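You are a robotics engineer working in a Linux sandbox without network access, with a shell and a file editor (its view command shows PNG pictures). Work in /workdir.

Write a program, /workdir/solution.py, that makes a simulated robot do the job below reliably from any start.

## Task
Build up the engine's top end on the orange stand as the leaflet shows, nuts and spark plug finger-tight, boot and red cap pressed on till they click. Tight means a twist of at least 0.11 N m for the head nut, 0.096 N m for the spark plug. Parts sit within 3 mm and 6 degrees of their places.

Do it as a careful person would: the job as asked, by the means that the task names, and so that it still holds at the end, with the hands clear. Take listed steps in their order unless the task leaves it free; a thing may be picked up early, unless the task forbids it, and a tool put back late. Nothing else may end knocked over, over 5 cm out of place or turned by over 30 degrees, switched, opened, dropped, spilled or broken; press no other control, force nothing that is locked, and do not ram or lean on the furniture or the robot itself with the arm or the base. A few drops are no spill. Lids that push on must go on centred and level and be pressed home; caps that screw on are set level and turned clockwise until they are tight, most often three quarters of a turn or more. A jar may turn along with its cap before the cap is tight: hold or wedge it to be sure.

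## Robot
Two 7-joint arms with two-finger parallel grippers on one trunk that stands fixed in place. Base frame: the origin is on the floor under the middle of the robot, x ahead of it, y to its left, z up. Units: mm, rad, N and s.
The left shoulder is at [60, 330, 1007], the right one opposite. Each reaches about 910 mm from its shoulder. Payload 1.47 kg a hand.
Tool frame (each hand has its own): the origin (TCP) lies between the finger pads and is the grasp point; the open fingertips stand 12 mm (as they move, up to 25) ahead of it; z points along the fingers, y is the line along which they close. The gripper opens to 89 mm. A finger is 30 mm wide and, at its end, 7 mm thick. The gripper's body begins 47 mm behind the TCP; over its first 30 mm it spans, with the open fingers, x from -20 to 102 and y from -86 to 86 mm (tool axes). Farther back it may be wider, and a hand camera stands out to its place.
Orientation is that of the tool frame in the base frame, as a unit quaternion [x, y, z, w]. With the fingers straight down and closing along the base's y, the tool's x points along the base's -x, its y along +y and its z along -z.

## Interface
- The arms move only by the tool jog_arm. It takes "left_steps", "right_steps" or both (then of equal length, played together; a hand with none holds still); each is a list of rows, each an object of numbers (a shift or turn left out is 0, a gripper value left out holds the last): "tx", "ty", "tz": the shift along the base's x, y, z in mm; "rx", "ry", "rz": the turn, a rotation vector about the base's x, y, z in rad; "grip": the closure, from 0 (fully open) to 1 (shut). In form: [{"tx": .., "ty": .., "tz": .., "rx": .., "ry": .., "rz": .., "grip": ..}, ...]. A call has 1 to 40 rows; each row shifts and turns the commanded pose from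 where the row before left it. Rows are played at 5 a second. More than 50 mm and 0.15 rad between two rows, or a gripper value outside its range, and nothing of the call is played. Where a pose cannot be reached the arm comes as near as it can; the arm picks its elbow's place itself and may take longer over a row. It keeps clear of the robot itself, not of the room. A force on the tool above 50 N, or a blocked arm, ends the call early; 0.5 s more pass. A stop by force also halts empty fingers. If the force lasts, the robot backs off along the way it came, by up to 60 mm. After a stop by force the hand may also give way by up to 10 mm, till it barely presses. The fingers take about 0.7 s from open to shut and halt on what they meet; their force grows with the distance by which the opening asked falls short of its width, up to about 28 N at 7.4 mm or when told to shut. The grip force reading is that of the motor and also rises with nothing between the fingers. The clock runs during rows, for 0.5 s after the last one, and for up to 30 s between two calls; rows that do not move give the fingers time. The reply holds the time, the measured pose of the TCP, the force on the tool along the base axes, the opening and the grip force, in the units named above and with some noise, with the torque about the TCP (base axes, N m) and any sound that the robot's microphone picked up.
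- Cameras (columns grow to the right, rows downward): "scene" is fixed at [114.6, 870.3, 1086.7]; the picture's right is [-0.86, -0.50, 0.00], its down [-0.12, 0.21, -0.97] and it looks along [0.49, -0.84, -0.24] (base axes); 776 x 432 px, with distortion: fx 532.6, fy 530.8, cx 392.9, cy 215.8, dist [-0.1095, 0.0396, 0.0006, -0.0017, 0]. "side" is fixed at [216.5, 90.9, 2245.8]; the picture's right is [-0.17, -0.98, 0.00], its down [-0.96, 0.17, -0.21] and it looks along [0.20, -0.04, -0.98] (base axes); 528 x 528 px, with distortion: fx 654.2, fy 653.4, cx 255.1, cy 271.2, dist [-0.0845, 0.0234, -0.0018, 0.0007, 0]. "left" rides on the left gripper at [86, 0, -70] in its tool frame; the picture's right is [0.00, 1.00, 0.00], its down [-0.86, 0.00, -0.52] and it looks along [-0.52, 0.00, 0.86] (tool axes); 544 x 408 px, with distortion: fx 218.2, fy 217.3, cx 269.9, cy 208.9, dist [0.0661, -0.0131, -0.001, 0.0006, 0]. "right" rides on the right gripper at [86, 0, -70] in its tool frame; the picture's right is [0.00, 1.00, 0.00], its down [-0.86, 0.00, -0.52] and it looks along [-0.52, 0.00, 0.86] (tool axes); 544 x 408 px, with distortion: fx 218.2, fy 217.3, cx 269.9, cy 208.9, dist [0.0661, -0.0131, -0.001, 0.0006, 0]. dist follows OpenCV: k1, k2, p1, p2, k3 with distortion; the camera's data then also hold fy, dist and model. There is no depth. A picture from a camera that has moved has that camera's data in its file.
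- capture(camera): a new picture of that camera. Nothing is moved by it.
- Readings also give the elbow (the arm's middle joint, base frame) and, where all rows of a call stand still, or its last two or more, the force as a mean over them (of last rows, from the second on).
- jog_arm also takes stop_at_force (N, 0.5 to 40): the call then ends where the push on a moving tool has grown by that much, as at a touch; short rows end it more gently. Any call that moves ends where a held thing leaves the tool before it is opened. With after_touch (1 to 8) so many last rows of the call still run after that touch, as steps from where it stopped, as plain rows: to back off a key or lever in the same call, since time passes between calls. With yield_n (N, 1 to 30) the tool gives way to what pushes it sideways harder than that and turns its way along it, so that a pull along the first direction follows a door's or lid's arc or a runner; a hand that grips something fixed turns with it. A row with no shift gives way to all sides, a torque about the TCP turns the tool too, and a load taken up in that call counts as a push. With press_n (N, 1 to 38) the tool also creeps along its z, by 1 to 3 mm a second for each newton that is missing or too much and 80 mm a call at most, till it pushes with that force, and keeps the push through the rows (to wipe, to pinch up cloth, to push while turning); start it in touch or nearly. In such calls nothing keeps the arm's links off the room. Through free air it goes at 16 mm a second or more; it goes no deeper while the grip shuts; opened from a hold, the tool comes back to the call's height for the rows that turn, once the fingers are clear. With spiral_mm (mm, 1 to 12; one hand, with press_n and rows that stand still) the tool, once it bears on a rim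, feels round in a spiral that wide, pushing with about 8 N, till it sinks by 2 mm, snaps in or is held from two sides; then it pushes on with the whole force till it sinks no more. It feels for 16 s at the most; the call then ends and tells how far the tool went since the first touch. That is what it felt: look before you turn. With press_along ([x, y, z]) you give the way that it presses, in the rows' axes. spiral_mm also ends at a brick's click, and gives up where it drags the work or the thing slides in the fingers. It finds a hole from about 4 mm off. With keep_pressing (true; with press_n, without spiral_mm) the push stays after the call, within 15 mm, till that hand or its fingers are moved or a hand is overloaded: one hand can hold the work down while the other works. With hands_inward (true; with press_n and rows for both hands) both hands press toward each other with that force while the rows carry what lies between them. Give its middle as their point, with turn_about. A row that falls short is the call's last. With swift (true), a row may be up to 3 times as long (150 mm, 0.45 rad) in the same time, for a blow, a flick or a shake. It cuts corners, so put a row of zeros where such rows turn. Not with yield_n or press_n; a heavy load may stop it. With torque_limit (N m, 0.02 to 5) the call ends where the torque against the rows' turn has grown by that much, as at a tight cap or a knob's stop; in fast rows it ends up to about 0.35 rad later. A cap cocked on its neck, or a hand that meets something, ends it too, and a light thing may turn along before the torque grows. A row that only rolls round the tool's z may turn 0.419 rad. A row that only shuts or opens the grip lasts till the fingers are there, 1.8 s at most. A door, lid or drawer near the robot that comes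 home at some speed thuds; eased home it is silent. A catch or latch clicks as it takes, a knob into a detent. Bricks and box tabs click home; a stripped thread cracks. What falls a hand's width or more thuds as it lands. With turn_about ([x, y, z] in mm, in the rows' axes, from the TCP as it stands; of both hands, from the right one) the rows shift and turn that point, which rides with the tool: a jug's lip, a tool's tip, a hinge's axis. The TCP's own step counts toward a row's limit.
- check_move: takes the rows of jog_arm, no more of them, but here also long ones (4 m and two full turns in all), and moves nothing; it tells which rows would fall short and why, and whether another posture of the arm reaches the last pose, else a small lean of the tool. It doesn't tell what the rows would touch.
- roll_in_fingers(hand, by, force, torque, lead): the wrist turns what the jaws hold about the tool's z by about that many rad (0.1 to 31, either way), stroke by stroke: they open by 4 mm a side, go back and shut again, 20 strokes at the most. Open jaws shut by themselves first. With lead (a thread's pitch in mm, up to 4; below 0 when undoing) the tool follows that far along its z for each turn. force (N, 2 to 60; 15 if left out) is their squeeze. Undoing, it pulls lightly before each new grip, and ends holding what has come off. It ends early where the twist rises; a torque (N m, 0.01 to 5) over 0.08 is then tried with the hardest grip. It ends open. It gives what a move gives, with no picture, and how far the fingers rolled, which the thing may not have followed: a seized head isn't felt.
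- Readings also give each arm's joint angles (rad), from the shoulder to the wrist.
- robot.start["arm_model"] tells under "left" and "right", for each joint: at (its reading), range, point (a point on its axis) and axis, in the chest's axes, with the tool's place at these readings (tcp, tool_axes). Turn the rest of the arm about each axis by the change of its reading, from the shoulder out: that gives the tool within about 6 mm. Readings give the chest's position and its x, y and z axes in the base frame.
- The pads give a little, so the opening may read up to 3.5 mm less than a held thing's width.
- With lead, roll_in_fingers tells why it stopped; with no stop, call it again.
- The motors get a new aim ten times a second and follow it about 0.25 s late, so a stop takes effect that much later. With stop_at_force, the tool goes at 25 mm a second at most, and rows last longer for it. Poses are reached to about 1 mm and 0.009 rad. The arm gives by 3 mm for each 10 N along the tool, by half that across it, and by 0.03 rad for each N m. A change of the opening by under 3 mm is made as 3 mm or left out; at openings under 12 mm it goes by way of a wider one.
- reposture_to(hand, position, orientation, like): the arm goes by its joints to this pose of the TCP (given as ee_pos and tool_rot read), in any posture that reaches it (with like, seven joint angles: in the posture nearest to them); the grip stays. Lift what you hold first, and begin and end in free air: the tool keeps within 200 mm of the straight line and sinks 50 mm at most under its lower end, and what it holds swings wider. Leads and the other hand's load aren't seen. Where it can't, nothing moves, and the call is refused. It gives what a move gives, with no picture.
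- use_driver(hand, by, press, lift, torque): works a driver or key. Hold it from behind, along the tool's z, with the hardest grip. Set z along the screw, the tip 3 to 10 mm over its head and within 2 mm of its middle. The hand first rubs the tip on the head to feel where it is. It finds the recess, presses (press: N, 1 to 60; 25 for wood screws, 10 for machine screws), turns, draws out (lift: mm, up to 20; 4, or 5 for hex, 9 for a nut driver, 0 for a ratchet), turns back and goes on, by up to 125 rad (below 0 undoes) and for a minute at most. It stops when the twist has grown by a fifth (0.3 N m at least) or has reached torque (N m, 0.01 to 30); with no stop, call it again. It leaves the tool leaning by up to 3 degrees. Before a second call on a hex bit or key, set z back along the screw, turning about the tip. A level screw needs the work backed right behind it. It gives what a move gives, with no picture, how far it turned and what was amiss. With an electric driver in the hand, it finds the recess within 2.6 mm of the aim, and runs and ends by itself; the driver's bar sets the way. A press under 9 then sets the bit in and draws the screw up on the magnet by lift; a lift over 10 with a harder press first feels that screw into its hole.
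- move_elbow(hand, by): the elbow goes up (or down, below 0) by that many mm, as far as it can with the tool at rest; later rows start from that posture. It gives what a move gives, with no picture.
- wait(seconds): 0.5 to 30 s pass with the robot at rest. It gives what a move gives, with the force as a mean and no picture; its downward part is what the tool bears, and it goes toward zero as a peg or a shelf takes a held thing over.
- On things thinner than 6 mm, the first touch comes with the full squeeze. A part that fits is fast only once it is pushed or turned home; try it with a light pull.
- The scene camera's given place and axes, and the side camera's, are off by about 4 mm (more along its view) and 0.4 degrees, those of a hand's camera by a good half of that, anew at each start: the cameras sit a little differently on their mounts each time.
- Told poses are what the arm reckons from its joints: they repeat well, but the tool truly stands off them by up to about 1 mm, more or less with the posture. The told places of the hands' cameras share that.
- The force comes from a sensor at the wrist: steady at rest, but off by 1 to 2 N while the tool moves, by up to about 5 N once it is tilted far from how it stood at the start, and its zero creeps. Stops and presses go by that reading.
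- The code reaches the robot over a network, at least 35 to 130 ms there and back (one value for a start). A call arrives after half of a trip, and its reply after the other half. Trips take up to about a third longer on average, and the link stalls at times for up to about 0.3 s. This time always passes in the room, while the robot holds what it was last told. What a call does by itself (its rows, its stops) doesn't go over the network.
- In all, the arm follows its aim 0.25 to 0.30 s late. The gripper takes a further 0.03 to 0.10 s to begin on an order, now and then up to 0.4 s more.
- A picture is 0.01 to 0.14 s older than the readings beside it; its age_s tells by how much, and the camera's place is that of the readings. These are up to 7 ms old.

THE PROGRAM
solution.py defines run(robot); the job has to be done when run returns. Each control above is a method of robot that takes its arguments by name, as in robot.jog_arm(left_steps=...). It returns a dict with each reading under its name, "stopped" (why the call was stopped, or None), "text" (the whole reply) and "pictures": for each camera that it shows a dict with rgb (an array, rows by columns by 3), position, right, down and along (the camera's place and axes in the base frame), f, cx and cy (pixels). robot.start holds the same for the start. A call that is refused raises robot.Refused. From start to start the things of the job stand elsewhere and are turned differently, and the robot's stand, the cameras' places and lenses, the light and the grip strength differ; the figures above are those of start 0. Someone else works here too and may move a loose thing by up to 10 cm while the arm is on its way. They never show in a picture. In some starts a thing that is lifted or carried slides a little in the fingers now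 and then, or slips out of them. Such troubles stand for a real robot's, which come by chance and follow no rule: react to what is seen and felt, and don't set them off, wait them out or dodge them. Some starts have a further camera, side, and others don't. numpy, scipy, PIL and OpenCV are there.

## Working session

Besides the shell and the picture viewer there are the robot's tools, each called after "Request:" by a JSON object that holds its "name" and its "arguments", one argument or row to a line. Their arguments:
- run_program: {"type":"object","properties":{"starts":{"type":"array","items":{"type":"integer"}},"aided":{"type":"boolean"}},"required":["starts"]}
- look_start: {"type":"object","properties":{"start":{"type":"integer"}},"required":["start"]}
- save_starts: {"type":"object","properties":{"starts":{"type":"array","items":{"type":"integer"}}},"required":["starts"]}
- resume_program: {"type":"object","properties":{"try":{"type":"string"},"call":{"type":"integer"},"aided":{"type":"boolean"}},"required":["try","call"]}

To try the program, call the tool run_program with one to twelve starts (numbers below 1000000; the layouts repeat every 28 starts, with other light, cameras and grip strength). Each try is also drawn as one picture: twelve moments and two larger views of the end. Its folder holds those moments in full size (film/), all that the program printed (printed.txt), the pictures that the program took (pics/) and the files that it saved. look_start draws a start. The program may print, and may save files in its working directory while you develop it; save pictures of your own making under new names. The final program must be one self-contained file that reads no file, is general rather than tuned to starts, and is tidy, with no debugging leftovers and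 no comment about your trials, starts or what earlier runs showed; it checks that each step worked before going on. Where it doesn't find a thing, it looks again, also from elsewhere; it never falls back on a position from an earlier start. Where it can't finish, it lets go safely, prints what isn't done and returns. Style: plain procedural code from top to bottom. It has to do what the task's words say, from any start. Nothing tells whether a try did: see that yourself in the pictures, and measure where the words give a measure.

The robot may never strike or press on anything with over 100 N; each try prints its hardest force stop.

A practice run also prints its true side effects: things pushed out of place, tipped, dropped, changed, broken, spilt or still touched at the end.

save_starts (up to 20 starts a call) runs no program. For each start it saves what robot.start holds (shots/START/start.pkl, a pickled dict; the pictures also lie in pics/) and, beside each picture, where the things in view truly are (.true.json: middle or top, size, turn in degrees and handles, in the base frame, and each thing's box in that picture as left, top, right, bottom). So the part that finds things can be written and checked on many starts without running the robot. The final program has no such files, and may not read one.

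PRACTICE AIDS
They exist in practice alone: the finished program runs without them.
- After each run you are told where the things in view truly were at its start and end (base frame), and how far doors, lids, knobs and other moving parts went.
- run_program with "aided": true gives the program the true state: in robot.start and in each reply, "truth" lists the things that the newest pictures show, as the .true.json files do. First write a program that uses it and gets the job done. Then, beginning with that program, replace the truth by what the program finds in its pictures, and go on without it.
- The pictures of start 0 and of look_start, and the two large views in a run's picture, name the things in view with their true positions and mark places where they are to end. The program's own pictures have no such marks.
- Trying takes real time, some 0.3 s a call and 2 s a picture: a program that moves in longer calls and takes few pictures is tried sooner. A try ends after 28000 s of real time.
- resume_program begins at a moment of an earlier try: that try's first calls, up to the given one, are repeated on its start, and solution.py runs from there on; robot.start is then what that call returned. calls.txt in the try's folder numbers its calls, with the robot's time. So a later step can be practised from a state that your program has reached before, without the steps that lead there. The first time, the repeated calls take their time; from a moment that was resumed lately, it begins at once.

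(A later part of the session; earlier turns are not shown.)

Request:
{"name": "run_program", "arguments": {
  "starts": [112,113,114,115,116,117,118,119,120,121,122,123],
  "aided": false
}}

```text
start 112: the program ran to its end; ended at 1120 s after 595 calls; force stops 0; side effects: none; picture: runs/027_start112/film.png
truly, at the start (base frame, mm): crankcase middle [663.0, -11.0, 823.0], turned -84.0 degrees; base gasket middle [715.0, 317.0, 758.0], turned -90.0 degrees; cylinder barrel middle [712.0, 166.0, 779.0], turned -90.0 degrees; hollow dowel middle [787.0, 122.0, 757.0], turned -152.0 degrees; hollow dowel middle [490.0, 400.0, 748.0], turned 176.0 degrees; hollow dowel middle [542.0, 400.0, 748.0], turned 127.0 degrees; hollow dowel middle [515.0, 86.0, 748.0], turned 27.0 degrees; head gasket middle [759.0, -412.0, 752.0], turned -36.0 degrees; cylinder head middle [709.0, -203.0, 762.0], turned -87.0 degrees; copper washer middle [600.0, -180.0, 758.0], turned -87.0 degrees; copper washer middle [604.0, -239.0, 758.0], turned -87.0 degrees; copper washer middle [607.0, -299.0, 758.0], turned -87.0 degrees; copper washer middle [611.0, -359.0, 758.0], turned -87.0 degrees; head nut middle [489.0, -161.0, 755.0], turned 118.0 degrees; head nut middle [653.0, -388.0, 755.0], turned 55.0 degrees; head nut middle [502.0, -272.0, 755.0], turned 45.0 degrees
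truly, at the end (base frame, mm): crankcase middle [619.0, -31.0, 823.0], turned -84.0 degrees; base gasket middle [633.0, -28.0, 817.0], turned -84.0 degrees; cylinder barrel middle [634.0, -34.0, 847.0], turned -84.0 degrees; hollow dowel middle [605.0, -64.0, 877.0], turned -136.0 degrees; hollow dowel middle [662.0, 7.0, 816.0], turned -164.0 degrees; hollow dowel middle [605.0, -64.0, 816.0], turned -116.0 degrees; head gasket middle [634.0, -28.0, 878.0], turned 6.0 degrees; cylinder head middle [634.0, -29.0, 892.0], turned -84.0 degrees; copper washer middle [669.0, -58.0, 894.0], turned 63.0 degrees; copper washer middle [662.0, 6.0, 894.0], turned 103.0 degrees; copper washer middle [605.0, -65.0, 894.0], turned -157.0 degrees; copper washer middle [599.0, -1.0, 894.0], turned 43.0 degrees; head nut middle [598.0, -1.0, 908.0], turned -19.0 degrees; head nut middle [605.0, -64.0, 908.0], turned 86.0 degrees; head nut middle [669.0, -57.0, 908.0], turned 82.0 degrees; head nut middle [662.0, 6.0, 908.0], turned 169.0 degrees
the head gasket slipped out of the fingers; trying again

start 113: the program ran to its end; ended at 1139 s after 625 calls; force stops 0; side effects: none; picture: runs/027_start113/film.png
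truly, at the start (base frame, mm): crankcase middle [722.0, 20.0, 823.0], turned -93.0 degrees; base gasket middle [740.0, 363.0, 757.0], turned -16.0 degrees; cylinder barrel middle [762.0, 216.0, 779.0], turned -90.0 degrees; hollow dowel middle [666.0, 451.0, 748.0], turned -157.0 degrees; hollow dowel middle [617.0, 270.0, 757.0], turned 41.0 degrees; hollow dowel middle [543.0, 190.0, 757.0], turned -106.0 degrees; hollow dowel middle [608.0, 87.0, 748.0], turned 27.0 degrees; head gasket middle [773.0, -363.0, 754.0], turned -42.0 degrees; cylinder head middle [746.0, -193.0, 762.0], turned 102.0 degrees; copper washer middle [663.0, -132.0, 758.0], turned -91.0 degrees; copper washer middle [662.0, -192.0, 758.0], turned -91.0 degrees; copper washer middle [662.0, -252.0, 758.0], turned -91.0 degrees; copper washer middle [661.0, -312.0, 758.0], turned -91.0 degrees; head nut middle [533.0, 15.0, 746.0], turned 96.0 degrees; head nut middle [574.0, -162.0, 755.0], turned -141.0 degrees; head nut middle [657.0, -422.0, 746.0], turned 11.0 degrees
truly, at the end (base frame, mm): crankcase middle [630.0, 51.0, 823.0], turned -92.0 degrees; base gasket middle [646.0, 50.0, 817.0], turned -2.0 degrees; cylinder barrel middle [646.0, 45.0, 847.0], turned -92.0 degrees; hollow dowel middle [613.0, 20.0, 877.0], turned -35.0 degrees; hollow dowel middle [679.0, 81.0, 816.0], turned 54.0 degrees; hollow dowel middle [612.0, 19.0, 816.0], turned 72.0 degrees; head gasket middle [646.0, 51.0, 878.0], turned -2.0 degrees; cylinder head middle [646.0, 50.0, 892.0], turned 88.0 degrees; copper washer middle [679.0, 80.0, 894.0], turned -140.0 degrees; copper washer middle [615.0, 84.0, 894.0], turned -80.0 degrees; copper washer middle [676.0, 17.0, 894.0], turned -22.0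 degrees; copper washer middle [612.0, 19.0, 894.0], turned -10.0 degrees; head nut middle [612.0, 20.0, 908.0], turned 100.0 degrees; head nut middle [679.0, 81.0, 908.0], turned 71.0 degrees; head nut middle [676.0, 17.0, 908.0], turned -61.0 degrees; head nut middle [615.0, 84.0, 908.0], turned 75.0 degrees

start 114: the program ran to its end; ended at 1182 s after 613 calls; force stops 0; side effects: none; picture: runs/027_start114/film.png
truly, at the start (base frame, mm): crankcase middle [672.0, 81.0, 823.0], turned -79.0 degrees; base gasket middle [665.0, 417.0, 758.0], turned -90.0 degrees; cylinder barrel middle [632.0, 254.0, 779.0], turned -5.0 degrees; hollow dowel middle [515.0, 489.0, 757.0], turned 26.0 degrees; hollow dowel middle [482.0, 489.0, 757.0], turned -50.0 degrees; hollow dowel middle [496.0, 245.0, 757.0], turned 155.0 degrees; hollow dowel middle [456.0, 237.0, 757.0], turned 16.0 degrees; head gasket middle [626.0, -314.0, 754.0], turned 85.0 degrees; cylinder head middle [639.0, -115.0, 762.0], turned -90.0 degrees; copper washer middle [532.0, -84.0, 758.0], turned -90.0 degrees; copper washer middle [532.0, -144.0, 758.0], turned -90.0 degrees; copper washer middle [531.0, -204.0, 758.0], turned -90.0 degrees; copper washer middle [531.0, -264.0, 758.0], turned -90.0 degrees; head nut middle [445.0, 110.0, 746.0], turned -177.0 degrees; head nut middle [466.0, -328.0, 755.0], turned -88.0 degrees; head nut middle [492.0, -257.0, 755.0], turned 36.0 degrees
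truly, at the end (base frame, mm): crankcase middle [645.0, 89.0, 823.0], turned -78.0 degrees; base gasket middle [658.0, 91.0, 817.0], turned -78.0 degrees; cylinder barrel middle [660.0, 85.0, 847.0], turned -78.0 degrees; hollow dowel middle [634.0, 54.0, 816.0], turned 91.0 degrees; hollow dowel middle [634.0, 54.0, 877.0], turned 40.0 degrees; hollow dowel middle [684.0, 129.0, 877.0], turned -160.0 degrees; head gasket middle [659.0, 91.0, 878.0], turned -169.0 degrees; cylinder head middle [659.0, 92.0, 892.0], turned -79.0 degrees; copper washer middle [684.0, 130.0, 894.0], turned -89.0 degrees; copper washer middle [635.0, 53.0, 894.0], turned -177.0 degrees; copper washer middle [697.0, 67.0, 894.0], turned -138.0 degrees; copper washer middle [621.0, 116.0, 894.0], turned -114.0 degrees; head nut middle [684.0, 130.0, 908.0], turned 21.0 degrees; head nut middle [621.0, 117.0, 908.0], turned 49.0 degrees; head nut middle [697.0, 67.0, 908.0], turned 132.0 degrees; head nut middle [635.0, 54.0, 908.0], turned 70.0 degrees
the nut can't be taken as it lies; trying again

start 115: the program ran to its end; ended at 1216 s after 616 calls; force stops 0; side effects: none; picture: runs/027_start115/film.png
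truly, at the start (base frame, mm): crankcase middle [707.0, 79.0, 823.0], turned 169.0 degrees; base gasket middle [592.0, 500.0, 748.0], turned 78.0 degrees; cylinder barrel middle [712.0, 266.0, 779.0], turned -90.0 degrees; hollow dowel middle [481.0, 399.0, 748.0], turned 171.0 degrees; hollow dowel middle [545.0, 261.0, 757.0], turned 16.0 degrees; hollow dowel middle [645.0, 380.0, 757.0], turned 127.0 degrees; hollow dowel middle [531.0, 206.0, 757.0], turned 41.0 degrees; head gasket middle [736.0, -333.0, 751.0], turned 21.0 degrees; cylinder head middle [712.0, -112.0, 762.0], turned -90.0 degrees; copper washer middle [605.0, -82.0, 758.0], turned -90.0 degrees; copper washer middle [605.0, -142.0, 758.0], turned -90.0 degrees; copper washer middle [605.0, -202.0, 758.0], turned -90.0 degrees; copper washer middle [605.0, -262.0, 758.0], turned -90.0 degrees; head nut middle [544.0, 46.0, 746.0], turned -56.0 degrees; head nut middle [515.0, -122.0, 755.0], turned 2.0 degrees; head nut middle [569.0, -285.0, 755.0], turned -74.0 degrees
truly, at the end (base frame, mm): crankcase middle [664.0, 94.0, 823.0], turned 167.0 degrees; base gasket middle [662.0, 80.0, 817.0], turned -12.0 degrees; cylinder barrel middle [656.0, 81.0, 847.0], turned 167.0 degrees; hollow dowel middle [637.0, 118.0, 877.0], turned 137.0 degrees; hollow dowel middle [637.0, 118.0, 816.0], turned 121.0 degrees; head gasket middle [662.0, 79.0, 878.0], turned 167.0 degrees; cylinder head middle [662.0, 79.0, 892.0], turned -13.0 degrees; copper washer middle [637.0, 118.0, 894.0], turned -90.0 degrees; copper washer middle [685.0, 42.0, 894.0], turned -68.0 degrees; copper washer middle [623.0, 55.0, 894.0], turned -104.0 degrees; copper washer middle [699.0, 104.0, 894.0], turned 16.0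 degrees; head nut middle [637.0, 118.0, 908.0], turned 40.0 degrees; head nut middle [685.0, 41.0, 908.0], turned 136.0 degrees; head nut middle [699.0, 104.0, 908.0], turned -4.0 degrees; head nut middle [623.0, 55.0, 908.0], turned 156.0 degrees; spark plug middle [662.0, 79.0, 922.0], turned 62.0 degrees
the washer can't be made out; trying again

start 116: the program ran to its end; ended at 1144 s after 575 calls; force stops 0; side effects: none; picture: runs/027_start116/film.png
truly, at the start (base frame, mm): crankcase middle [563.0, 126.0, 823.0], turned -180.0 degrees; base gasket middle [615.0, 467.0, 758.0], turned -90.0 degrees; cylinder barrel middle [646.0, 285.0, 779.0], turned -154.0 degrees; hollow dowel middle [553.0, 467.0, 757.0], turned -98.0 degrees; hollow dowel middle [492.0, 549.0, 748.0], turned 116.0 degrees; hollow dowel middle [521.0, 296.0, 757.0], turned -128.0 degrees; hollow dowel middle [460.0, 298.0, 757.0], turned -177.0 degrees; head gasket middle [655.0, -192.0, 753.0], turned -115.0 degrees; cylinder head middle [593.0, -73.0, 762.0], turned -90.0 degrees; copper washer middle [486.0, -42.0, 758.0], turned -90.0 degrees; copper washer middle [486.0, -102.0, 758.0], turned -90.0 degrees; copper washer middle [486.0, -162.0, 758.0], turned -90.0 degrees; copper washer middle [485.0, -222.0, 758.0], turned -90.0 degrees; head nut middle [416.0, 44.0, 746.0], turned -54.0 degrees; head nut middle [470.0, -269.0, 755.0], turned 33.0 degrees; head nut middle [423.0, -119.0, 755.0], turned -86.0 degrees
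truly, at the end (base frame, mm): crankcase middle [561.0, 126.0, 823.0], turned -180.0 degrees; base gasket middle [561.0, 111.0, 817.0], turned -179.0 degrees; cylinder barrel middle [556.0, 111.0, 847.0], turned -180.0 degrees; hollow dowel middle [593.0, 79.0, 816.0], turned -10.0 degrees; hollow dowel middle [594.0, 79.0, 877.0], turned -5.0 degrees; head gasket middle [561.0, 112.0, 878.0], turned -90.0 degrees; cylinder head middle [561.0, 111.0, 892.0], turned -179.0 degrees; copper washer middle [530.0, 142.0, 894.0], turned -64.0 degrees; copper washer middle [529.0, 79.0, 894.0], turned -78.0 degrees; copper washer middle [593.0, 78.0, 894.0], turned -80.0 degrees; copper washer middle [593.0, 142.0, 894.0], turned -132.0 degrees; head nut middle [593.0, 79.0, 908.0], turned 134.0 degrees; head nut middle [529.0, 79.0, 908.0], turned 65.0 degrees; head nut middle [593.0, 143.0, 908.0], turned -9.0 degrees; head nut middle [529.0, 143.0, 908.0], turned 101.0 degrees; spark plug middle [561.0, 111.0, 922.0], turned 29.0 degrees

start 117: the program did not end by itself; ended at 309 s after 190 calls; force stops 0; side effects: te barrel is still touched; picture: runs/027_start117/film.png
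truly, at the start (base frame, mm): crankcase middle [700.0, 93.0, 823.0], turned 94.0 degrees; base gasket middle [815.0, 417.0, 758.0], turned -90.0 degrees; cylinder barrel middle [690.0, 507.0, 777.0], turned 164.0 degrees; hollow dowel middle [775.0, 341.0, 757.0], turned -163.0 degrees; hollow dowel middle [608.0, 351.0, 757.0], turned 180.0 degrees; hollow dowel middle [629.0, 208.0, 757.0], turned 122.0 degrees; hollow dowel middle [728.0, 418.0, 757.0], turned -139.0 degrees; head gasket middle [784.0, -337.0, 750.0], turned 70.0 degrees; cylinder head middle [812.0, -112.0, 762.0], turned -90.0 degrees; copper washer middle [705.0, -82.0, 758.0], turned -90.0 degrees; copper washer middle [705.0, -142.0, 758.0], turned -90.0 degrees; copper washer middle [705.0, -202.0, 758.0], turned -90.0 degrees; copper washer middle [705.0, -262.0, 758.0], turned -90.0 degrees; head nut middle [761.0, -25.0, 753.0], turned 3.0 degrees; head nut middle [581.0, -215.0, 746.0], turned -178.0 degrees; head nut middle [665.0, -317.0, 755.0], turned -131.0 degrees
truly, at the end (base frame, mm): crankcase middle [677.0, 100.0, 823.0], turned 96.0 degrees; base gasket middle [662.0, 99.0, 817.0], turned -84.0 degrees; cylinder barrel middle [663.0, 105.0, 847.0], turned 96.0 degrees; hollow dowel middle [775.0, 341.0, 757.0], turned -163.0 degrees; hollow dowel middle [634.0, 64.0, 816.0], turned 175.0 degrees; hollow dowel middle [691.0, 134.0, 816.0], turned -96.0 degrees; hollow dowel middle [728.0, 418.0, 757.0], turned -139.0 degrees; head gasket middle [784.0, -337.0, 750.0], turned 70.0 degrees; cylinder head middle [812.0, -112.0, 762.0], turned -90.0 degrees; copper washer middle [705.0, -82.0, 758.0], turned -90.0 degrees; copper washer middle [705.0, -142.0, 758.0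], turned -90.0 degrees; copper washer middle [705.0, -202.0, 758.0], turned -90.0 degrees; copper washer middle [705.0, -262.0, 758.0], turned -90.0 degrees; head nut middle [761.0, -25.0, 753.0], turned 3.0 degrees; head nut middle [581.0, -215.0, 746.0], turned -178.0 degrees; head nut middle [665.0, -317.0, 755.0], turned -131.0 degrees
the barrel isn't where it was seen; trying again

start 118: the program ran to its end; ended at 1176 s after 614 calls; force stops 0; side effects: none; picture: runs/027_start118/film.png
truly, at the start (base frame, mm): crankcase middle [597.0, 112.0, 823.0], turned -88.0 degrees; base gasket middle [531.0, 510.0, 755.0], turned -173.0 degrees; cylinder barrel middle [581.0, 371.0, 779.0], turned -60.0 degrees; hollow dowel middle [587.0, 254.0, 748.0], turned 85.0 degrees; hollow dowel middle [429.0, 471.0, 757.0], turned 146.0 degrees; hollow dowel middle [390.0, 523.0, 757.0], turned 0.0 degrees; hollow dowel middle [406.0, 271.0, 757.0], turned 14.0 degrees; head gasket middle [581.0, -275.0, 752.0], turned -42.0 degrees; cylinder head middle [595.0, -99.0, 762.0], turned 27.0 degrees; copper washer middle [505.0, -32.0, 758.0], turned -90.0 degrees; copper washer middle [505.0, -92.0, 758.0], turned -90.0 degrees; copper washer middle [505.0, -152.0, 758.0], turned -90.0 degrees; copper washer middle [505.0, -212.0, 758.0], turned -90.0 degrees; head nut middle [389.0, 129.0, 746.0], turned 73.0 degrees; head nut middle [378.0, -43.0, 746.0], turned -21.0 degrees; head nut middle [415.0, -257.0, 755.0], turned 107.0 degrees
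truly, at the end (base frame, mm): crankcase middle [591.0, 112.0, 823.0], turned -87.0 degrees; base gasket middle [606.0, 113.0, 817.0], turned -177.0 degrees; cylinder barrel middle [607.0, 107.0, 847.0], turned -87.0 degrees; hollow dowel middle [637.0, 146.0, 816.0], turned 174.0 degrees; hollow dowel middle [577.0, 80.0, 877.0], turned 3.0 degrees; hollow dowel middle [576.0, 80.0, 816.0], turned 40.0 degrees; head gasket middle [607.0, 113.0, 878.0], turned 3.0 degrees; cylinder head middle [606.0, 113.0, 892.0], turned 94.0 degrees; copper washer middle [639.0, 82.0, 894.0], turned -86.0 degrees; copper washer middle [637.0, 146.0, 894.0], turned 130.0 degrees; copper washer middle [576.0, 79.0, 894.0], turned -167.0 degrees; copper washer middle [573.0, 143.0, 894.0], turned -72.0 degrees; head nut middle [637.0, 147.0, 908.0], turned 19.0 degrees; head nut middle [573.0, 143.0, 908.0], turned 72.0 degrees; head nut middle [576.0, 79.0, 908.0], turned 109.0 degrees; head nut middle [640.0, 83.0, 908.0], turned 125.0 degrees
the fingers didn't get hold of the base gasket; trying again

start 119: the program ran to its end; ended at 737 s after 436 calls; force stops 0; side effects: none; picture: runs/027_start119/film.png
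truly, at the start (base frame, mm): crankcase middle [663.0, 127.0, 823.0], turned -88.0 degrees; base gasket middle [715.0, 467.0, 758.0], turned -90.0 degrees; cylinder barrel middle [712.0, 316.0, 779.0], turned -90.0 degrees; hollow dowel middle [544.0, 495.0, 757.0], turned 115.0 degrees; hollow dowel middle [603.0, 249.0, 757.0], turned -179.0 degrees; hollow dowel middle [482.0, 448.0, 748.0], turned -153.0 degrees; hollow dowel middle [612.0, 437.0, 757.0], turned 130.0 degrees; head gasket middle [720.0, -233.0, 758.0], turned -102.0 degrees; cylinder head middle [710.0, -48.0, 762.0], turned 81.0 degrees; copper washer middle [605.0, -32.0, 758.0], turned -90.0 degrees; copper washer middle [605.0, -92.0, 758.0], turned -90.0 degrees; copper washer middle [605.0, -152.0, 758.0], turned -90.0 degrees; copper washer middle [605.0, -212.0, 758.0], turned -90.0 degrees; head nut middle [539.0, 32.0, 746.0], turned 118.0 degrees; head nut middle [500.0, -84.0, 755.0], turned 110.0 degrees; head nut middle [800.0, -232.0, 751.0], turned 70.0 degrees
truly, at the end (base frame, mm): crankcase middle [663.0, 127.0, 823.0], turned -88.0 degrees; base gasket middle [678.0, 128.0, 817.0], turned -88.0 degrees; cylinder barrel middle [678.0, 121.0, 847.0], turned -87.0 degrees; hollow dowel middle [647.0, 94.0, 816.0], turned 166.0 degrees; hollow dowel middle [647.0, 94.0, 877.0], turned 83.0 degrees; hollow dowel middle [708.0, 161.0, 877.0], turned 117.0 degrees; hollow dowel middle [708.0, 161.0, 816.0], turned 132.0 degrees; head gasket middle [678.0, 127.0, 878.0], turned -88.0 degrees; cylinder head middle [678.0, 128.0, 892.0], turned 92.0 degrees; copper washer middle [709.0, 160.0, 894.0], turned 90.0 degrees; copper washer middle [648.0, 94.0, 894.0], turned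 162.0 degrees; copper washer middle [610.0, -176.0, 750.0], turned -86.0 degrees; copper washer middle [712.0, 97.0, 894.0], turned -102.0 degrees; head nut middle [539.0, 32.0, 746.0], turned 118.0 degrees; head nut middle [500.0, -84.0, 755.0], turned 110.0 degrees; head nut middle [800.0, -232.0, 751.0], turned 69.0 degrees
the fingers didn't get hold of the washer; trying again
the washer can't be taken as it lies; trying again
the washer can't be taken as it lies; trying again
stopped: the washer couldn't be fitted
not done: washer, nut, nut, nut, nut, plug, boot

start 120: the program ran to its end; ended at 1139 s after 605 calls; force stops 0; side effects: none; picture: runs/027_start120/film.png
truly, at the start (base frame, mm): crankcase middle [581.0, 174.0, 823.0], turned -90.0 degrees; base gasket middle [615.0, 529.0, 758.0], turned -90.0 degrees; cylinder barrel middle [570.0, 409.0, 779.0], turned 86.0 degrees; hollow dowel middle [478.0, 570.0, 757.0], turned -136.0 degrees; hollow dowel middle [633.0, 285.0, 746.0], turned 180.0 degrees; hollow dowel middle [546.0, 547.0, 757.0], turned -131.0 degrees; hollow dowel middle [439.0, 582.0, 757.0], turned 15.0 degrees; head gasket middle [551.0, -210.0, 754.0], turned 149.0 degrees; cylinder head middle [615.0, -9.0, 762.0], turned -90.0 degrees; copper washer middle [508.0, 22.0, 758.0], turned -90.0 degrees; copper washer middle [508.0, -38.0, 758.0], turned -90.0 degrees; copper washer middle [508.0, -98.0, 758.0], turned -90.0 degrees; copper washer middle [508.0, -158.0, 758.0], turned -90.0 degrees; head nut middle [423.0, 115.0, 746.0], turned 76.0 degrees; head nut middle [394.0, -35.0, 755.0], turned -172.0 degrees; head nut middle [632.0, -190.0, 755.0], turned -171.0 degrees
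truly, at the end (base frame, mm): crankcase middle [580.0, 174.0, 823.0], turned -90.0 degrees; base gasket middle [595.0, 174.0, 817.0], turned 0.0 degrees; cylinder barrel middle [596.0, 168.0, 847.0], turned -90.0 degrees; hollow dowel middle [564.0, 142.0, 816.0], turned -21.0 degrees; hollow dowel middle [628.0, 206.0, 877.0], turned -34.0 degrees; hollow dowel middle [627.0, 206.0, 816.0], turned 46.0 degrees; hollow dowel middle [564.0, 142.0, 877.0], turned 80.0 degrees; head gasket middle [596.0, 174.0, 878.0], turned -89.0 degrees; cylinder head middle [595.0, 174.0, 892.0], turned -89.0 degrees; copper washer middle [564.0, 206.0, 894.0], turned 100.0 degrees; copper washer middle [628.0, 142.0, 894.0], turned 84.0 degrees; copper washer middle [628.0, 205.0, 894.0], turned -94.0 degrees; copper washer middle [564.0, 141.0, 894.0], turned 180.0 degrees; head nut middle [564.0, 142.0, 908.0], turned 117.0 degrees; head nut middle [627.0, 206.0, 908.0], turned 87.0 degrees; head nut middle [628.0, 142.0, 908.0], turned 122.0 degrees
the nut can't be taken as it lies; trying again

start 121: the program ran to its end; ended at 1126 s after 596 calls; force stops 0; side effects: none; picture: runs/027_start121/film.png
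truly, at the start (base frame, mm): crankcase middle [651.0, 125.0, 823.0], turned 87.0 degrees; base gasket middle [586.0, 420.0, 755.0], turned 175.0 degrees; cylinder barrel middle [641.0, 283.0, 779.0], turned -24.0 degrees; hollow dowel middle [525.0, 335.0, 757.0], turned -83.0 degrees; hollow dowel middle [449.0, 330.0, 757.0], turned 179.0 degrees; hollow dowel middle [580.0, 518.0, 757.0], turned -43.0 degrees; hollow dowel middle [552.0, 267.0, 757.0], turned 141.0 degrees; head gasket middle [646.0, -247.0, 754.0], turned 113.0 degrees; cylinder head middle [592.0, -77.0, 762.0], turned -92.0 degrees; copper washer middle [486.0, -44.0, 758.0], turned -92.0 degrees; copper washer middle [484.0, -104.0, 758.0], turned -92.0 degrees; copper washer middle [482.0, -163.0, 758.0], turned -92.0 degrees; copper washer middle [480.0, -223.0, 758.0], turned -92.0 degrees; head nut middle [425.0, 141.0, 746.0], turned 162.0 degrees; head nut middle [570.0, -177.0, 755.0], turned -100.0 degrees; head nut middle [415.0, -60.0, 755.0], turned -35.0 degrees
truly, at the end (base frame, mm): crankcase middle [651.0, 125.0, 823.0], turned 87.0 degrees; base gasket middle [636.0, 127.0, 817.0], turned 87.0 degrees; cylinder barrel middle [636.0, 132.0, 847.0], turned 86.0 degrees; hollow dowel middle [602.0, 96.0, 816.0], turned -136.0 degrees; hollow dowel middle [670.0, 156.0, 877.0], turned 85.0 degrees; hollow dowel middle [670.0, 156.0, 816.0], turned -2.0 degrees; head gasket middle [636.0, 127.0, 878.0], turned 86.0 degrees; cylinder head middle [636.0, 126.0, 892.0], turned -94.0 degrees; copper washer middle [603.0, 96.0, 894.0], turned 113.0 degrees; copper washer middle [669.0, 157.0, 894.0], turned -15.0 degrees; copper washer middle [606.0, 159.0, 894.0], turned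 -100.0 degrees; copper washer middle [667.0, 93.0, 894.0], turned 75.0 degrees; head nut middle [670.0, 157.0, 908.0], turned -23.0 degrees; head nut middle [666.0, 93.0, 908.0], turned 149.0 degrees; head nut middle [603.0, 96.0, 908.0], turned 52.0 degrees; head nut middle [606.0, 160.0, 908.0], turned 74.0 degrees
the fingers didn't get hold of the base gasket; trying again

start 122: the program ran to its end; ended at 955 s after 694 calls; force stops 0; side effects: none; picture: runs/027_start122/film.png
truly, at the start (base frame, mm): crankcase middle [673.0, 133.0, 823.0], turned 98.0 degrees; base gasket middle [741.0, 446.0, 755.0], turned 58.0 degrees; cylinder barrel middle [762.0, 316.0, 779.0], turned -90.0 degrees; hollow dowel middle [533.0, 288.0, 748.0], turned -161.0 degrees; hollow dowel middle [692.0, 532.0, 757.0], turned 67.0 degrees; hollow dowel middle [647.0, 525.0, 757.0], turned 16.0 degrees; hollow dowel middle [592.0, 248.0, 757.0], turned 19.0 degrees; head gasket middle [714.0, -226.0, 756.0], turned 11.0 degrees; cylinder head middle [748.0, -66.0, 762.0], turned 101.0 degrees; copper washer middle [653.0, -44.0, 758.0], turned -89.0 degrees; copper washer middle [654.0, -104.0, 758.0], turned -89.0 degrees; copper washer middle [655.0, -164.0, 758.0], turned -89.0 degrees; copper washer middle [656.0, -224.0, 758.0], turned -89.0 degrees; head nut middle [809.0, 98.0, 746.0], turned -105.0 degrees; head nut middle [563.0, -81.0, 755.0], turned -55.0 degrees; head nut middle [559.0, -164.0, 755.0], turned -119.0 degrees
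truly, at the end (base frame, mm): crankcase middle [673.0, 133.0, 823.0], turned 98.0 degrees; base gasket middle [658.0, 131.0, 817.0], turned 98.0 degrees; cylinder barrel middle [658.0, 136.0, 847.0], turned 98.0 degrees; hollow dowel middle [686.0, 167.0, 877.0], turned -153.0 degrees; hollow dowel middle [631.0, 95.0, 816.0], turned -22.0 degrees; head gasket middle [659.0, 130.0, 878.0], turned 8.0 degrees; cylinder head middle [659.0, 131.0, 892.0], turned 98.0 degrees; copper washer middle [686.0, 167.0, 894.0], turned -76.0 degrees; copper washer middle [566.0, -153.0, 750.0], turned 95.0 degrees; copper washer middle [631.0, 95.0, 894.0], turned -11.0 degrees; copper washer middle [622.0, 158.0, 894.0], turned -179.0 degrees; head nut middle [809.0, 98.0, 746.0], turned -105.0 degrees; head nut middle [482.0, -133.0, 755.0], turned -29.0 degrees; head nut middle [506.0, -215.0, 755.0], turned -108.0 degrees; head nut middle [760.0, -170.0, 755.0], turned -164.0 degrees; spark plug middle [684.0, 299.0, 757.0], turned 58.0 degrees
the fingers didn't get hold of the base gasket; trying again
the fingers didn't get hold of the base gasket; trying again
the fingers didn't get hold of the washer; trying again
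the washer can't be taken as it lies; trying again
the washer can't be taken as it lies; trying again
the washer can't be taken as it lies; trying again
the fingers didn't get hold of the washer; trying again
the fingers didn't get hold of the washer; trying again
the washer isn't where it was seen; trying again
the fingers didn't get hold of the washer; trying again
the fingers didn't get hold of the washer; trying again
the washer can't be taken as it lies; trying again
the washer isn't where it was seen; trying again
the washer can't be taken as it lies; trying again
the washer isn't where it was seen; trying again
the fingers didn't get hold of the washer; trying again
the washer can't be taken as it lies; trying again
stopped: the washer couldn't be fitted
not done: washer, nut, nut, nut, nut, plug, boot

start 123: the program did not end by itself; ended at 588 s after 374 calls; force stops 0; side effects: none; picture: runs/027_start123/film.png
truly, at the start (base frame, mm): crankcase middle [716.0, 75.0, 823.0], turned -97.0 degrees; base gasket middle [639.0, 421.0, 756.0], turned -174.0 degrees; cylinder barrel middle [695.0, 313.0, 779.0], turned -1.0 degrees; hollow dowel middle [494.0, 437.0, 757.0], turned -117.0 degrees; hollow dowel middle [632.0, 185.0, 748.0], turned -174.0 degrees; hollow dowel middle [688.0, 511.0, 746.0], turned 3.0 degrees; hollow dowel middle [753.0, 215.0, 757.0], turned 133.0 degrees; head gasket middle [757.0, -328.0, 751.0], turned 163.0 degrees; cylinder head middle [710.0, -122.0, 762.0], turned -144.0 degrees; copper washer middle [598.0, -82.0, 758.0], turned -89.0 degrees; copper washer middle [599.0, -142.0, 758.0], turned -89.0 degrees; copper washer middle [600.0, -202.0, 758.0], turned -89.0 degrees; copper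 washer middle [602.0, -262.0, 758.0], turned -89.0 degrees; head nut middle [556.0, 120.0, 746.0], turned -63.0 degrees; head nut middle [560.0, -150.0, 755.0], turned 87.0 degrees; head nut middle [515.0, -262.0, 755.0], turned -84.0 degrees
truly, at the end (base frame, mm): crankcase middle [648.0, 94.0, 823.0], turned -96.0 degrees; base gasket middle [664.0, 93.0, 825.0], turned 171.0 degrees; cylinder barrel middle [695.0, 313.0, 779.0], turned -1.0 degrees; hollow dowel middle [698.0, 121.0, 816.0], turned -109.0 degrees; hollow dowel middle [632.0, 185.0, 748.0], turned -174.0 degrees; hollow dowel middle [688.0, 511.0, 746.0], turned 3.0 degrees; hollow dowel middle [627.0, 64.0, 816.0], turned 136.0 degrees; head gasket middle [757.0, -328.0, 751.0], turned 163.0 degrees; cylinder head middle [710.0, -122.0, 762.0], turned -144.0 degrees; copper washer middle [598.0, -82.0, 758.0], turned -89.0 degrees; copper washer middle [599.0, -142.0, 758.0], turned -89.0 degrees; copper washer middle [600.0, -202.0, 758.0], turned -89.0 degrees; copper washer middle [602.0, -262.0, 758.0], turned -89.0 degrees; head nut middle [541.0, 458.0, 755.0], turned 0.0 degrees; head nut middle [560.0, -150.0, 755.0], turned 87.0 degrees; head nut middle [515.0, -262.0, 755.0], turned -84.0 degrees
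the base gasket isn't seen in its place; trying again
```

```bash
cd /workdir/runs; for s in 117 123; do echo == $s; ls 027_start$s | grep -v look | tr '\n' ' '; cat 027_start$s/printed.txt; tail -5 027_start$s/calls.txt; tail -22 027_start$s/log.txt | cut -c1-200; ls -l --time-style=full-iso 027_start$s/log.txt 027_start$s/calls.txt 027_start$s/world.pkl; done; ls -l --time-style=full-iso 027_start*/log.txt
```

```text
== 117
calls.txt film film.png log.txt pics printed.txt solution.py step00.pkl step01.pkl step02.pkl step03.pkl step04.pkl world.pkl the barrel isn't where it was seen; trying again
186 282.7 s jog_arm
187 285.6 s jog_arm
188 286.6 s jog_arm
189 287.7 s jog_arm
190 309.1 s jog_arm
  .267 l j13 [695.2 564.  869.1] ln2 tw-26 F [0.1, -0.4, 0.2] Mz 0.01 op 40.8 J [-0.1  1.2 -0.4] 
   look 42 ['look_again']
  again barrel 0.67 [699.1 597.  770.6] az173.9 tilt1.5 d [-0.7  0.1  0.5] 
  plan barrel left c0.0 [695.1 564.  809.1] op41 w27
  .268 l j1 [695.6 563.2 868.1] ln1 tw-26 F [0.0, -0.5, 0.2] Mz 0.01 op 40.8 J [-0.1  1.2 -0.4] 
  .271 l j9 [695.6 563.8 833.2] ln1 tw-26 F [0.0, 0.0, 0.1] Mz 0.01 op 40.8 J [-0.1  1.1 -0.4] 
   look 43 ['look_again']
  again barrel 0.71 [699.1 596.3 771.4] az174.2 tilt0.8 d [-0.1 -0.7  0.8] 
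  plan barrel left c0.0 [695.3 564.4 810.8] op41 w27
  .272 l j1 [695.5 564.4 832.9] ln1 tw-26 F [0.0, 0.0, 0.8] Mz 0.01 op 40.8 J [-0.1  1.1 -0.4] 
  .274 l j6 [695.3 564.2 810.9] ln1 tw-26 F [0.3, -0.2, 0.4] Mz 0.01 op 40.8 J [-0.1  1.1 -0.4] 
  .275 l j1 [695.1 564.4 811.1] ln1 tw-26 F [-1.0, 0.0, 0.7] Mz -0.01 op 26.9 J [-0.1  1.1 -0.4] 
  .276 l j4 [695.4 564.2 855.1] ln1 tw-26 F [-0.2, -0.1, -5.8] Mz 0.02 op 26.9 J [-0.1  1.2 -0.4] 
  .280 l j16 [629.7  95.6 986. ] ln0 tw-62 F [0.3, -0.1, -6.2] Mz 0.02 op 26.9 J [-0.3  1.4 -0.9] 
  look 44 ['line_up']
  load 0.70/0.70/0.70 d [-0.2 -0.7  0.8] a0.7 [662.7  99.1 945.9] 
  engine 0.75 0.34 [662.4  97.4 740.1] az96.4 tilt0.0 raw [662.4  97.3 740.1] az96.4 tilt0.0
  .283 l j1 [629.5  93.5 983.4] ln1 tw-61 F [0.0, -0.1, -5.6] Mz 0.0 op 26.9 J [-0.3  1.3 -0.9] 
  lower to 887.7 drop 0.0
   .286 l j25 [630.2  93.9 945.3] ln0 tw-61 F [-0.2, 0.7, -5.8] Mz -0.02 op 26.9 J [-0.3  1.2 -0.9] stopped in row 12 (left hand): FORCE
   .287 l j16 [629.9  94.2 944.8] ln0 tw-61 F [0.0, -0.1, -6.1] Mz 0.0 op 26.9 J [-0.3  1.2 -0.9] stopped in row 2 (left hand): FORCE
   .288 l j16 [630.1  94.2 943.8] ln0 tw-61 F [-0.3, -0.1, -6.4] Mz 0.0 op 26.9 J [-0.3  1.2 -0.9] stopped in row 2 (left hand): FORCE
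-rw-r--r-- 1 agent agent    3753 1970-01-01 00:00:00.000000000 +0000 027_start117/calls.txt
-rw-r--r-- 1 agent agent   16836 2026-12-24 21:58:53.034706343 +0000 027_start117/log.txt
-rw-r--r-- 1 agent agent 3981917 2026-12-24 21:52:43.111789425 +0000 027_start117/world.pkl
== 123
calls.txt film film.png log.txt pics printed.txt solution.py step00.pkl step01.pkl step02.pkl step03.pkl world.pkl the base gasket isn't seen in its place; trying again
370 584.8 s jog_arm
371 584.9 s capture
372 585.0 s check_move
373 587.4 s jog_arm
374 587.5 s capture
   .556 r j10 [ 390.5 -400.2 1027. ] ln0 tw12 F [0.0, 0.4, -0.5] Mz 0.0 op 88.3 J [ 0.   1.3 -0.2] 
   .560 l j13 [ 707.7  187.7 1023.2] ln31 tw6 F [0.6, 0.0, -0.9] Mz -0.01 op 88.8 J [ 0.6  0.7 -0.2] 
   look 85 ['sweep']
   .562 l j8 [711.5 354.2 988.4] ln31 tw-1 F [0.7, 0.1, -0.5] Mz 0.0 op 88.8 J [ 0.7  0.6 -0.5] 
   look 86 ['sweep']
   .565 l j9 [713.5 547.  988.1] ln31 tw-9 F [0.8, -0.1, -0.8] Mz 0.02 op 88.8 J [ 0.9  0.7 -0.7] 
   look 87 ['sweep']
   .568 l j9 [502.  545.5 989.5] ln31 tw-13 F [1.1, 0.3, -0.9] Mz -0.01 op 88.8 J [-0.4  0.5  0. ] 
   look 88 ['sweep']
   .570 l j9 [502.4 353.2 988.4] ln31 tw-1 F [0.9, 0.2, -0.4] Mz -0.01 op 88.8 J [-0.6  0.5  0.4] 
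   look 89 ['sweep']
   .573 l j8 [ 522.5  189.1 1022.6] ln31 tw9 F [0.6, 0.3, -0.6] Mz -0.03 op 88.8 J [-0.5  0.6  0.5] 
   look 90 ['sweep']
   .575 l j10 [ 390.1  399.7 1027.3] ln0 tw-12 F [0.8, 0.2, -0.7] Mz 0.01 op 88.8 J [-0.4  1.4  0.2] 
   .579 r j16 [713.4   5.7 988.8] ln31 tw-14 F [-0.2, 0.3, -1.0] Mz -0.03 op 88.3 J [-0.4  0.7  0.5] 
   look 91 ['sweep']
   .582 r j9 [ 712.  -191.   988.3] ln31 tw-6 F [-0.1, 0.2, -0.7] Mz -0.02 op 88.3 J [-0.3  0.5  0.3] 
   look 92 ['sweep']
   .585 r j9 [ 502.8 -191.4  987.9] ln31 tw-9 F [-0.4, 0.1, -0.7] Mz -0.02 op 88.3 J [0.  0.4 0.2] 
   look 93 ['sweep']
   .587 r j9 [504.    2.5 989.1] ln31 tw-19 F [-0.6, 0.3, -0.6] Mz -0.04 op 88.3 J [-0.4  0.5  0.7] 
   look 94 ['sweep']
-rw-r--r-- 1 agent agent    7619 1970-01-01 00:00:00.000000000 +0000 027_start123/calls.txt
-rw-r--r-- 1 agent agent   25855 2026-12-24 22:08:18.494830952 +0000 027_start123/log.txt
-rw-r--r-- 1 agent agent 4013005 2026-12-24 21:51:34.977048861 +0000 027_start123/world.pkl
-rw-r--r-- 1 agent agent 61174 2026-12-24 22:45:47.026825032 +0000 027_start112/log.txt
-rw-r--r-- 1 agent agent 65843 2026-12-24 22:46:27.146826724 +0000 027_start113/log.txt
-rw-r--r-- 1 agent agent 65356 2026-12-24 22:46:29.638826829 +0000 027_start114/log.txt
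-rw-r--r-- 1 agent agent 64781 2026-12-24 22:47:26.970829248 +0000 027_start115/log.txt
-rw-r--r-- 1 agent agent 60614 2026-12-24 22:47:38.270829724 +0000 027_start116/log.txt
-rw-r--r-- 1 agent agent 16836 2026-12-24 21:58:53.034706343 +0000 027_start117/log.txt
-rw-r--r-- 1 agent agent 64261 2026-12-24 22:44:49.326822598 +0000 027_start118/log.txt
-rw-r--r-- 1 agent agent 40488 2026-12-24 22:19:11.478757735 +0000 027_start119/log.txt
-rw-r--r-- 1 agent agent 64163 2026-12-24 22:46:27.810826752 +0000 027_start120/log.txt
-rw-r--r-- 1 agent agent 63603 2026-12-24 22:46:37.942827180 +0000 027_start121/log.txt
-rw-r--r-- 1 agent agent 60060 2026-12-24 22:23:26.246768480 +0000 027_start122/log.txt
-rw-r--r-- 1 agent agent 25855 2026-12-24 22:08:18.494830952 +0000 027_start123/log.txt
```

```bash
free -m; nproc; cat /sys/fs/cgroup/memory.max /sys/fs/cgroup/memory.events /sys/fs/cgroup/memory.peak 2>/dev/null; cat /sys/fs/cgroup/memory/memory.limit_in_bytes /sys/fs/cgroup/memory/memory.oom_control 2>/dev/null; dmesg 2>/dev/null | tail -5; df -h /workdir /tmp | cat; du -sh /workdir/runs /workdir/tmp; ps aux --sort=-rss | head -5 | cut -c1-160
```

```text
               total        used        free      shared  buff/cache   available
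Mem:            3984         371        2793          13        1055        3613
Swap:              0           0           0
2
9223372036854771712
oom_kill_disable 0
under_oom 0
oom_kill 0
Filesystem      Size  Used Avail Use% Mounted on
/dev/vda        252G   24G   58G  30% /
/dev/vda        252G   24G   58G  30% /
22G	/workdir/runs
1.2G	/workdir/tmp
USER       PID %CPU %MEM    VSZ   RSS TTY      STAT START   TIME COMMAND
root         1  0.4  0.3  66044 14064 ?        S<Ll 13:23   2:23 /process_api --firecracker-init --addr 0.0.0.0:2024 --max-ws-buffer-size 32768 --block-local-co
agent     3530  0.0  0.1   7112  4168 ?        R    22:49   0:00 ps aux --sort=-rss
agent      445  0.0  0.0   6292  3772 ?        Ss   13:23   0:00 bash /dev/fd/3
```

```bash
cd /workdir/tmp; ./lg 027_start123 "STEP 3" | cut -c1-170 | head -50; echo; ./lg 027_start119 "STEP 11" | grep -v "None\|SET_ASIDE\|MAKE_ROOM"| head -50
```

```text
 STEP 3 base gasket t 233.7 real 444
#28 again base gasket 0.79 [639.6 421.1 757.1] az5.7 tilt2.2 d [0.2 -0.1 -0.1]
#29 again base gasket 0.67 [639.3 421.1 757.] az5.9 tilt2.3 d [-0.3 -0. -0.1]
#30 load 0.68/0.68/0.69 d [-1. -0.4 1.6] a0.6 [662.6 93.5 916.3]
 lower to 830.6 drop 50.8
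 .253 l j12 [643.3 95.5 880.9] ln8 tw15 F [0.0, -0.2, 0.1] Mz 0.01 op 85.9 
 lowered True
 engine 0.55 0.82 [662.2 92.8 741.1] az-97.1 tilt0.0 raw [662.2 92.8 741.2] az-97.1 tilt0.1
#31 seen base gasket ['0.69/0.71', '0.67/0.73'] [-0.5 -0.1 3.4] az-1.4 tilt1.3
 RUB_HOME
 .263 l j26 [662.5 93.3 854.] ln0 tw14 F [0.1, 0.1, -0.2] Mz 0.0 op 61.9 @24: FORCE
 .264 l j4 [662.6 93. 853.8] ln0 tw14 F [-0.3, 0.0, -0.3] Mz 0.0 op 61.9 @2: FORCE
 .267 l j3 [662.1 92.8 845.8] ln0 tw15 F [-0.2, 0.2, 0.9] Mz 0.02 op 61.9 went [-1.1, -0.4, -7.8] | @3: SANK
#32 seen base gasket ['0.58/0.63', '0.60/0.69'] [-0.1 0.3 5.8] az-2.3 tilt1.9
 RUB_HOME
 .281 l j26 [663.1 92.5 859.2] ln0 tw15 F [-0.7, 0.4, 0.6] Mz 0.03 op 61.9 @23: FORCE
 .282 l j6 [663.5 92.4 859.1] ln1 tw15 F [0.2, 0.2, -0.2] Mz 0.0 op 61.9 @3: FORCE
 .286 l j3 [662. 92.3 846.] ln0 tw14 F [-0.5, 0.0, 1.3] Mz 0.02 op 61.9 went [-1.8, 0.0, -12.9] | @3: SANK
#33 seen base gasket ['0.72/0.65', '0.71/0.68'] [0.5 0.1 3.5] az-2.3 tilt0.4
## the base gasket isn't seen in its place; trying again
 plan base gasket None
 MAKE_ROOM
 SET_ASIDE
 plan base gasket None
 plan base gasket None
#34 again base gasket 0.82 [664.3 92.6 821.5] az-99.4 tilt2.1 d [1.8 0.2 0.1]
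 plan base gasket None
 MAKE_ROOM
 SET_ASIDE
 plan base gasket None
 plan base gasket None
 search {}
 search {'base gasket': 1}

 STEP 11 washer t 447.7 real 1023
#59 again washer 0.95 [605.5 -152. 759.4] az3.9 tilt0.0 d [-0.2 -0.7 -0.6]
#60 again washer 0.91 [605.5 -151.9 759.3] az3.5 tilt0.0 d [-0. 0.1 -0.]
 .462 l j1 [611.1 -151.7 787.] ln15 tw45 F [0.0, -0.8, 1.5] Mz 0.04 op 0.0 @1: the held thing left the tool
## the fingers didn't get hold of the washer; trying again
#61 again washer 0.88 [610.4 -176.4 751.3] az5.5 tilt0.0 d [4.9 -24.5 -8.]
## the washer can't be taken as it lies; trying again
#62 again washer 0.94 [605.6 -213.1 759.4] az-0.4 tilt0.0 d [-0.2 -1.7 -0.8]
#63 again washer 0.92 [605.4 -213. 759.3] az0.1 tilt0.0 d [-0.2 0.1 -0.]
#64 load 0.72/0.73/0.72 d [-0.2 -0. -0.2] a0.1 [710. 97.6 918.3]
 lower to 920.9 drop 12.7
 .532 l j2 [711.3 93. 933.4] ln22 tw-53 F [-0.3, -0.7, 0.2] Mz 0.03 op 16.8 
 lowered True
#65 seen washer ['0.87/0.86', '0.80/0.89'] [-0.7 0.7 -0.1] az0.0 tilt0.3
## fitted: washer
 STEP 12 washer t 535.8 real 1448
#66 again washer 0.85 [611.2 -175.8 751.4] az5.0 tilt0.0 d [0.8 0.6 0.]
 DRAG
 search {}
#77 again washer 0.81 [611. -176.4 751.3] az-1.0 tilt0.0 d [-0.8 -0. 0.3]
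 DRAG
 search {}
#88 again washer 0.91 [611.2 -177.2 752.5] az1.0 tilt9.4 d [-1.4 -1.8 -5.8]
## the washer can't be taken as it lies; trying again
#89 again washer 0.85 [611.1 -176.2 751.3] az5.7 tilt0.0 d [-0.1 1. -1.2]
 DRAG
 search {}
#100 again washer 0.30 [879.3 141.1 742.3] az0.4 tilt0.0 d [-1. -0.9 -0.1]
 DRAG
## stopped: the washer couldn't be fitted
## not done: washer, nut, nut, nut, nut, plug, boot
```

```bash
cd /workdir/runs; sed -n '/STEP 11/,/look 61/p' 027_start119/log.txt | cut -c1-170; for s in 118 121; do sed -n '/STEP 3/,/hold of/p' 027_start$s/log.txt | tail -9| cut -c1-170; done
```

```text
 STEP 11 washer t 447.7 real 1023
  plan washer left c6.1 [ 611.2 -151.5  784.5] op31 w17
  plan washer left c7.5 [ 606.9 -213.6  785.7] op31 w17
  .453 l j17 [ 611.1 -151.7  845.3] ln15 tw41 F [-0.3, -0.8, 0.4] Mz 0.04 op 30.8 J [-0.7  1.1  1.1] 
   look 59 ['look_again']
  again washer 0.95 [ 605.5 -152.   759.4] az3.9 tilt0.0 d [-0.2 -0.7 -0.6] 
  plan washer left c5.9 [ 611.  -151.6  783.9] op31 w17
  .455 l j1 [ 611.4 -151.1  844.4] ln15 tw45 F [-0.5, -0.9, 0.3] Mz 0.04 op 30.8 J [-0.7  1.1  1.1] 
  .458 l j10 [ 611.1 -151.6  807.5] ln15 tw45 F [-0.1, -0.6, 0.2] Mz 0.02 op 30.8 J [-0.7  1.   1.1] 
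   look 60 ['look_again']
  again washer 0.91 [ 605.5 -151.9  759.3] az3.5 tilt0.0 d [-0.   0.1 -0. ] 
  plan washer left c5.9 [ 611.  -151.6  783.8] op31 w17
  .460 l j6 [ 611.1 -151.7  784.8] ln15 tw45 F [-0.4, -1.0, 0.4] Mz 0.04 op 30.8 J [-0.7  1.   1.2] 
  .462 l j1 [ 611.1 -151.7  787. ] ln15 tw45 F [0.0, -0.8, 1.5] Mz 0.04 op 0.0 J [-0.7  1.   1.2] stopped in row 1 (left hand): the held thing left the tool
  .465 l j5 [ 611.7 -151.6  827.1] ln15 tw45 F [-0.5, -1.0, 0.1] Mz 0.04 op 30.8 J [-0.7  1.1  1.1] 
## the fingers didn't get hold of the washer; trying again
  plan washer left c7.3 [ 606.9 -213.6  785.7] op31 w17
  plan washer left c5.9 [ 611.  -151.6  783.8] op31 w17
  .467 l j5 [ 610.8 -152.2  843.9] ln15 tw45 F [-0.5, -0.8, 0.2] Mz 0.03 op 30.8 J [-0.7  1.1  1.1] 
   look 61 ['look_again']
  .179 l j9 [531.2 510.6 792.4] ln6 tw-14 F [0.1, -0.2, -0.2] Mz 0.01 op 88.9 J [ 0.2  0.5 -0.4] 
   look 25 ['look_again']
  again base gasket 0.87 [531.4 510.4 755.9] az96.9 tilt6.5 d [-0.1 -0.1  0. ] 
  plan base gasket left c4.5 [530.  510.6 768.2] op89 w86
  .180 l j1 [529.8 510.9 790.6] ln7 tw-14 F [0.2, -0.6, -0.2] Mz 0.03 op 88.9 J [ 0.2  0.5 -0.4] 
  .183 l j7 [529.7 510.2 766.3] ln7 tw-14 F [-0.1, -0.6, 0.3] Mz 0.0 op 88.9 J [ 0.2  0.4 -0.4] stopped in row 7 (left hand): FORCE
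  .185 l j3 [530.4 511.1 769.4] ln7 tw-14 F [-3.9, -1.0, 10.2] Mz -0.27 op 82.1 J [ 0.2  0.4 -0.4] 
  .187 l j5 [529.5 511.6 803.4] ln7 tw-14 F [0.0, -0.3, -0.4] Mz 0.01 op 88.9 J [ 0.2  0.5 -0.4] 
## the fingers didn't get hold of the base gasket; trying again
  .187 l j10 [585.5 420.1 789. ] ln5 tw75 F [0.4, 0.4, 0.1] Mz 0.01 op 88.8 J [0.  0.6 1.3] 
   look 26 ['look_again']
  again base gasket 0.75 [585.7 420.8 754.7] az175.5 tilt5.7 d [ 0.  -0.1  0.2] 
  plan base gasket left c2.6 [585.2 419.8 766.5] op89 w86
  .188 l j1 [584.  419.6 788. ] ln6 tw76 F [0.3, 0.4, -0.4] Mz 0.01 op 88.8 J [0.  0.6 1.3] 
  .190 l j6 [585.  419.4 767.1] ln6 tw76 F [0.4, 0.1, -0.2] Mz 0.01 op 88.8 J [0.  0.6 1.3] 
  .191 l j1 [585.2 419.7 767.9] ln6 tw76 F [-0.1, 0.2, 2.1] Mz -0.01 op 79.1 J [0.  0.6 1.3] 
  .192 l j5 [583.2 419.2 807. ] ln6 tw76 F [0.4, 0.1, -0.3] Mz 0.01 op 88.8 J [0.  0.6 1.4] 
## the fingers didn't get hold of the base gasket; trying again
```

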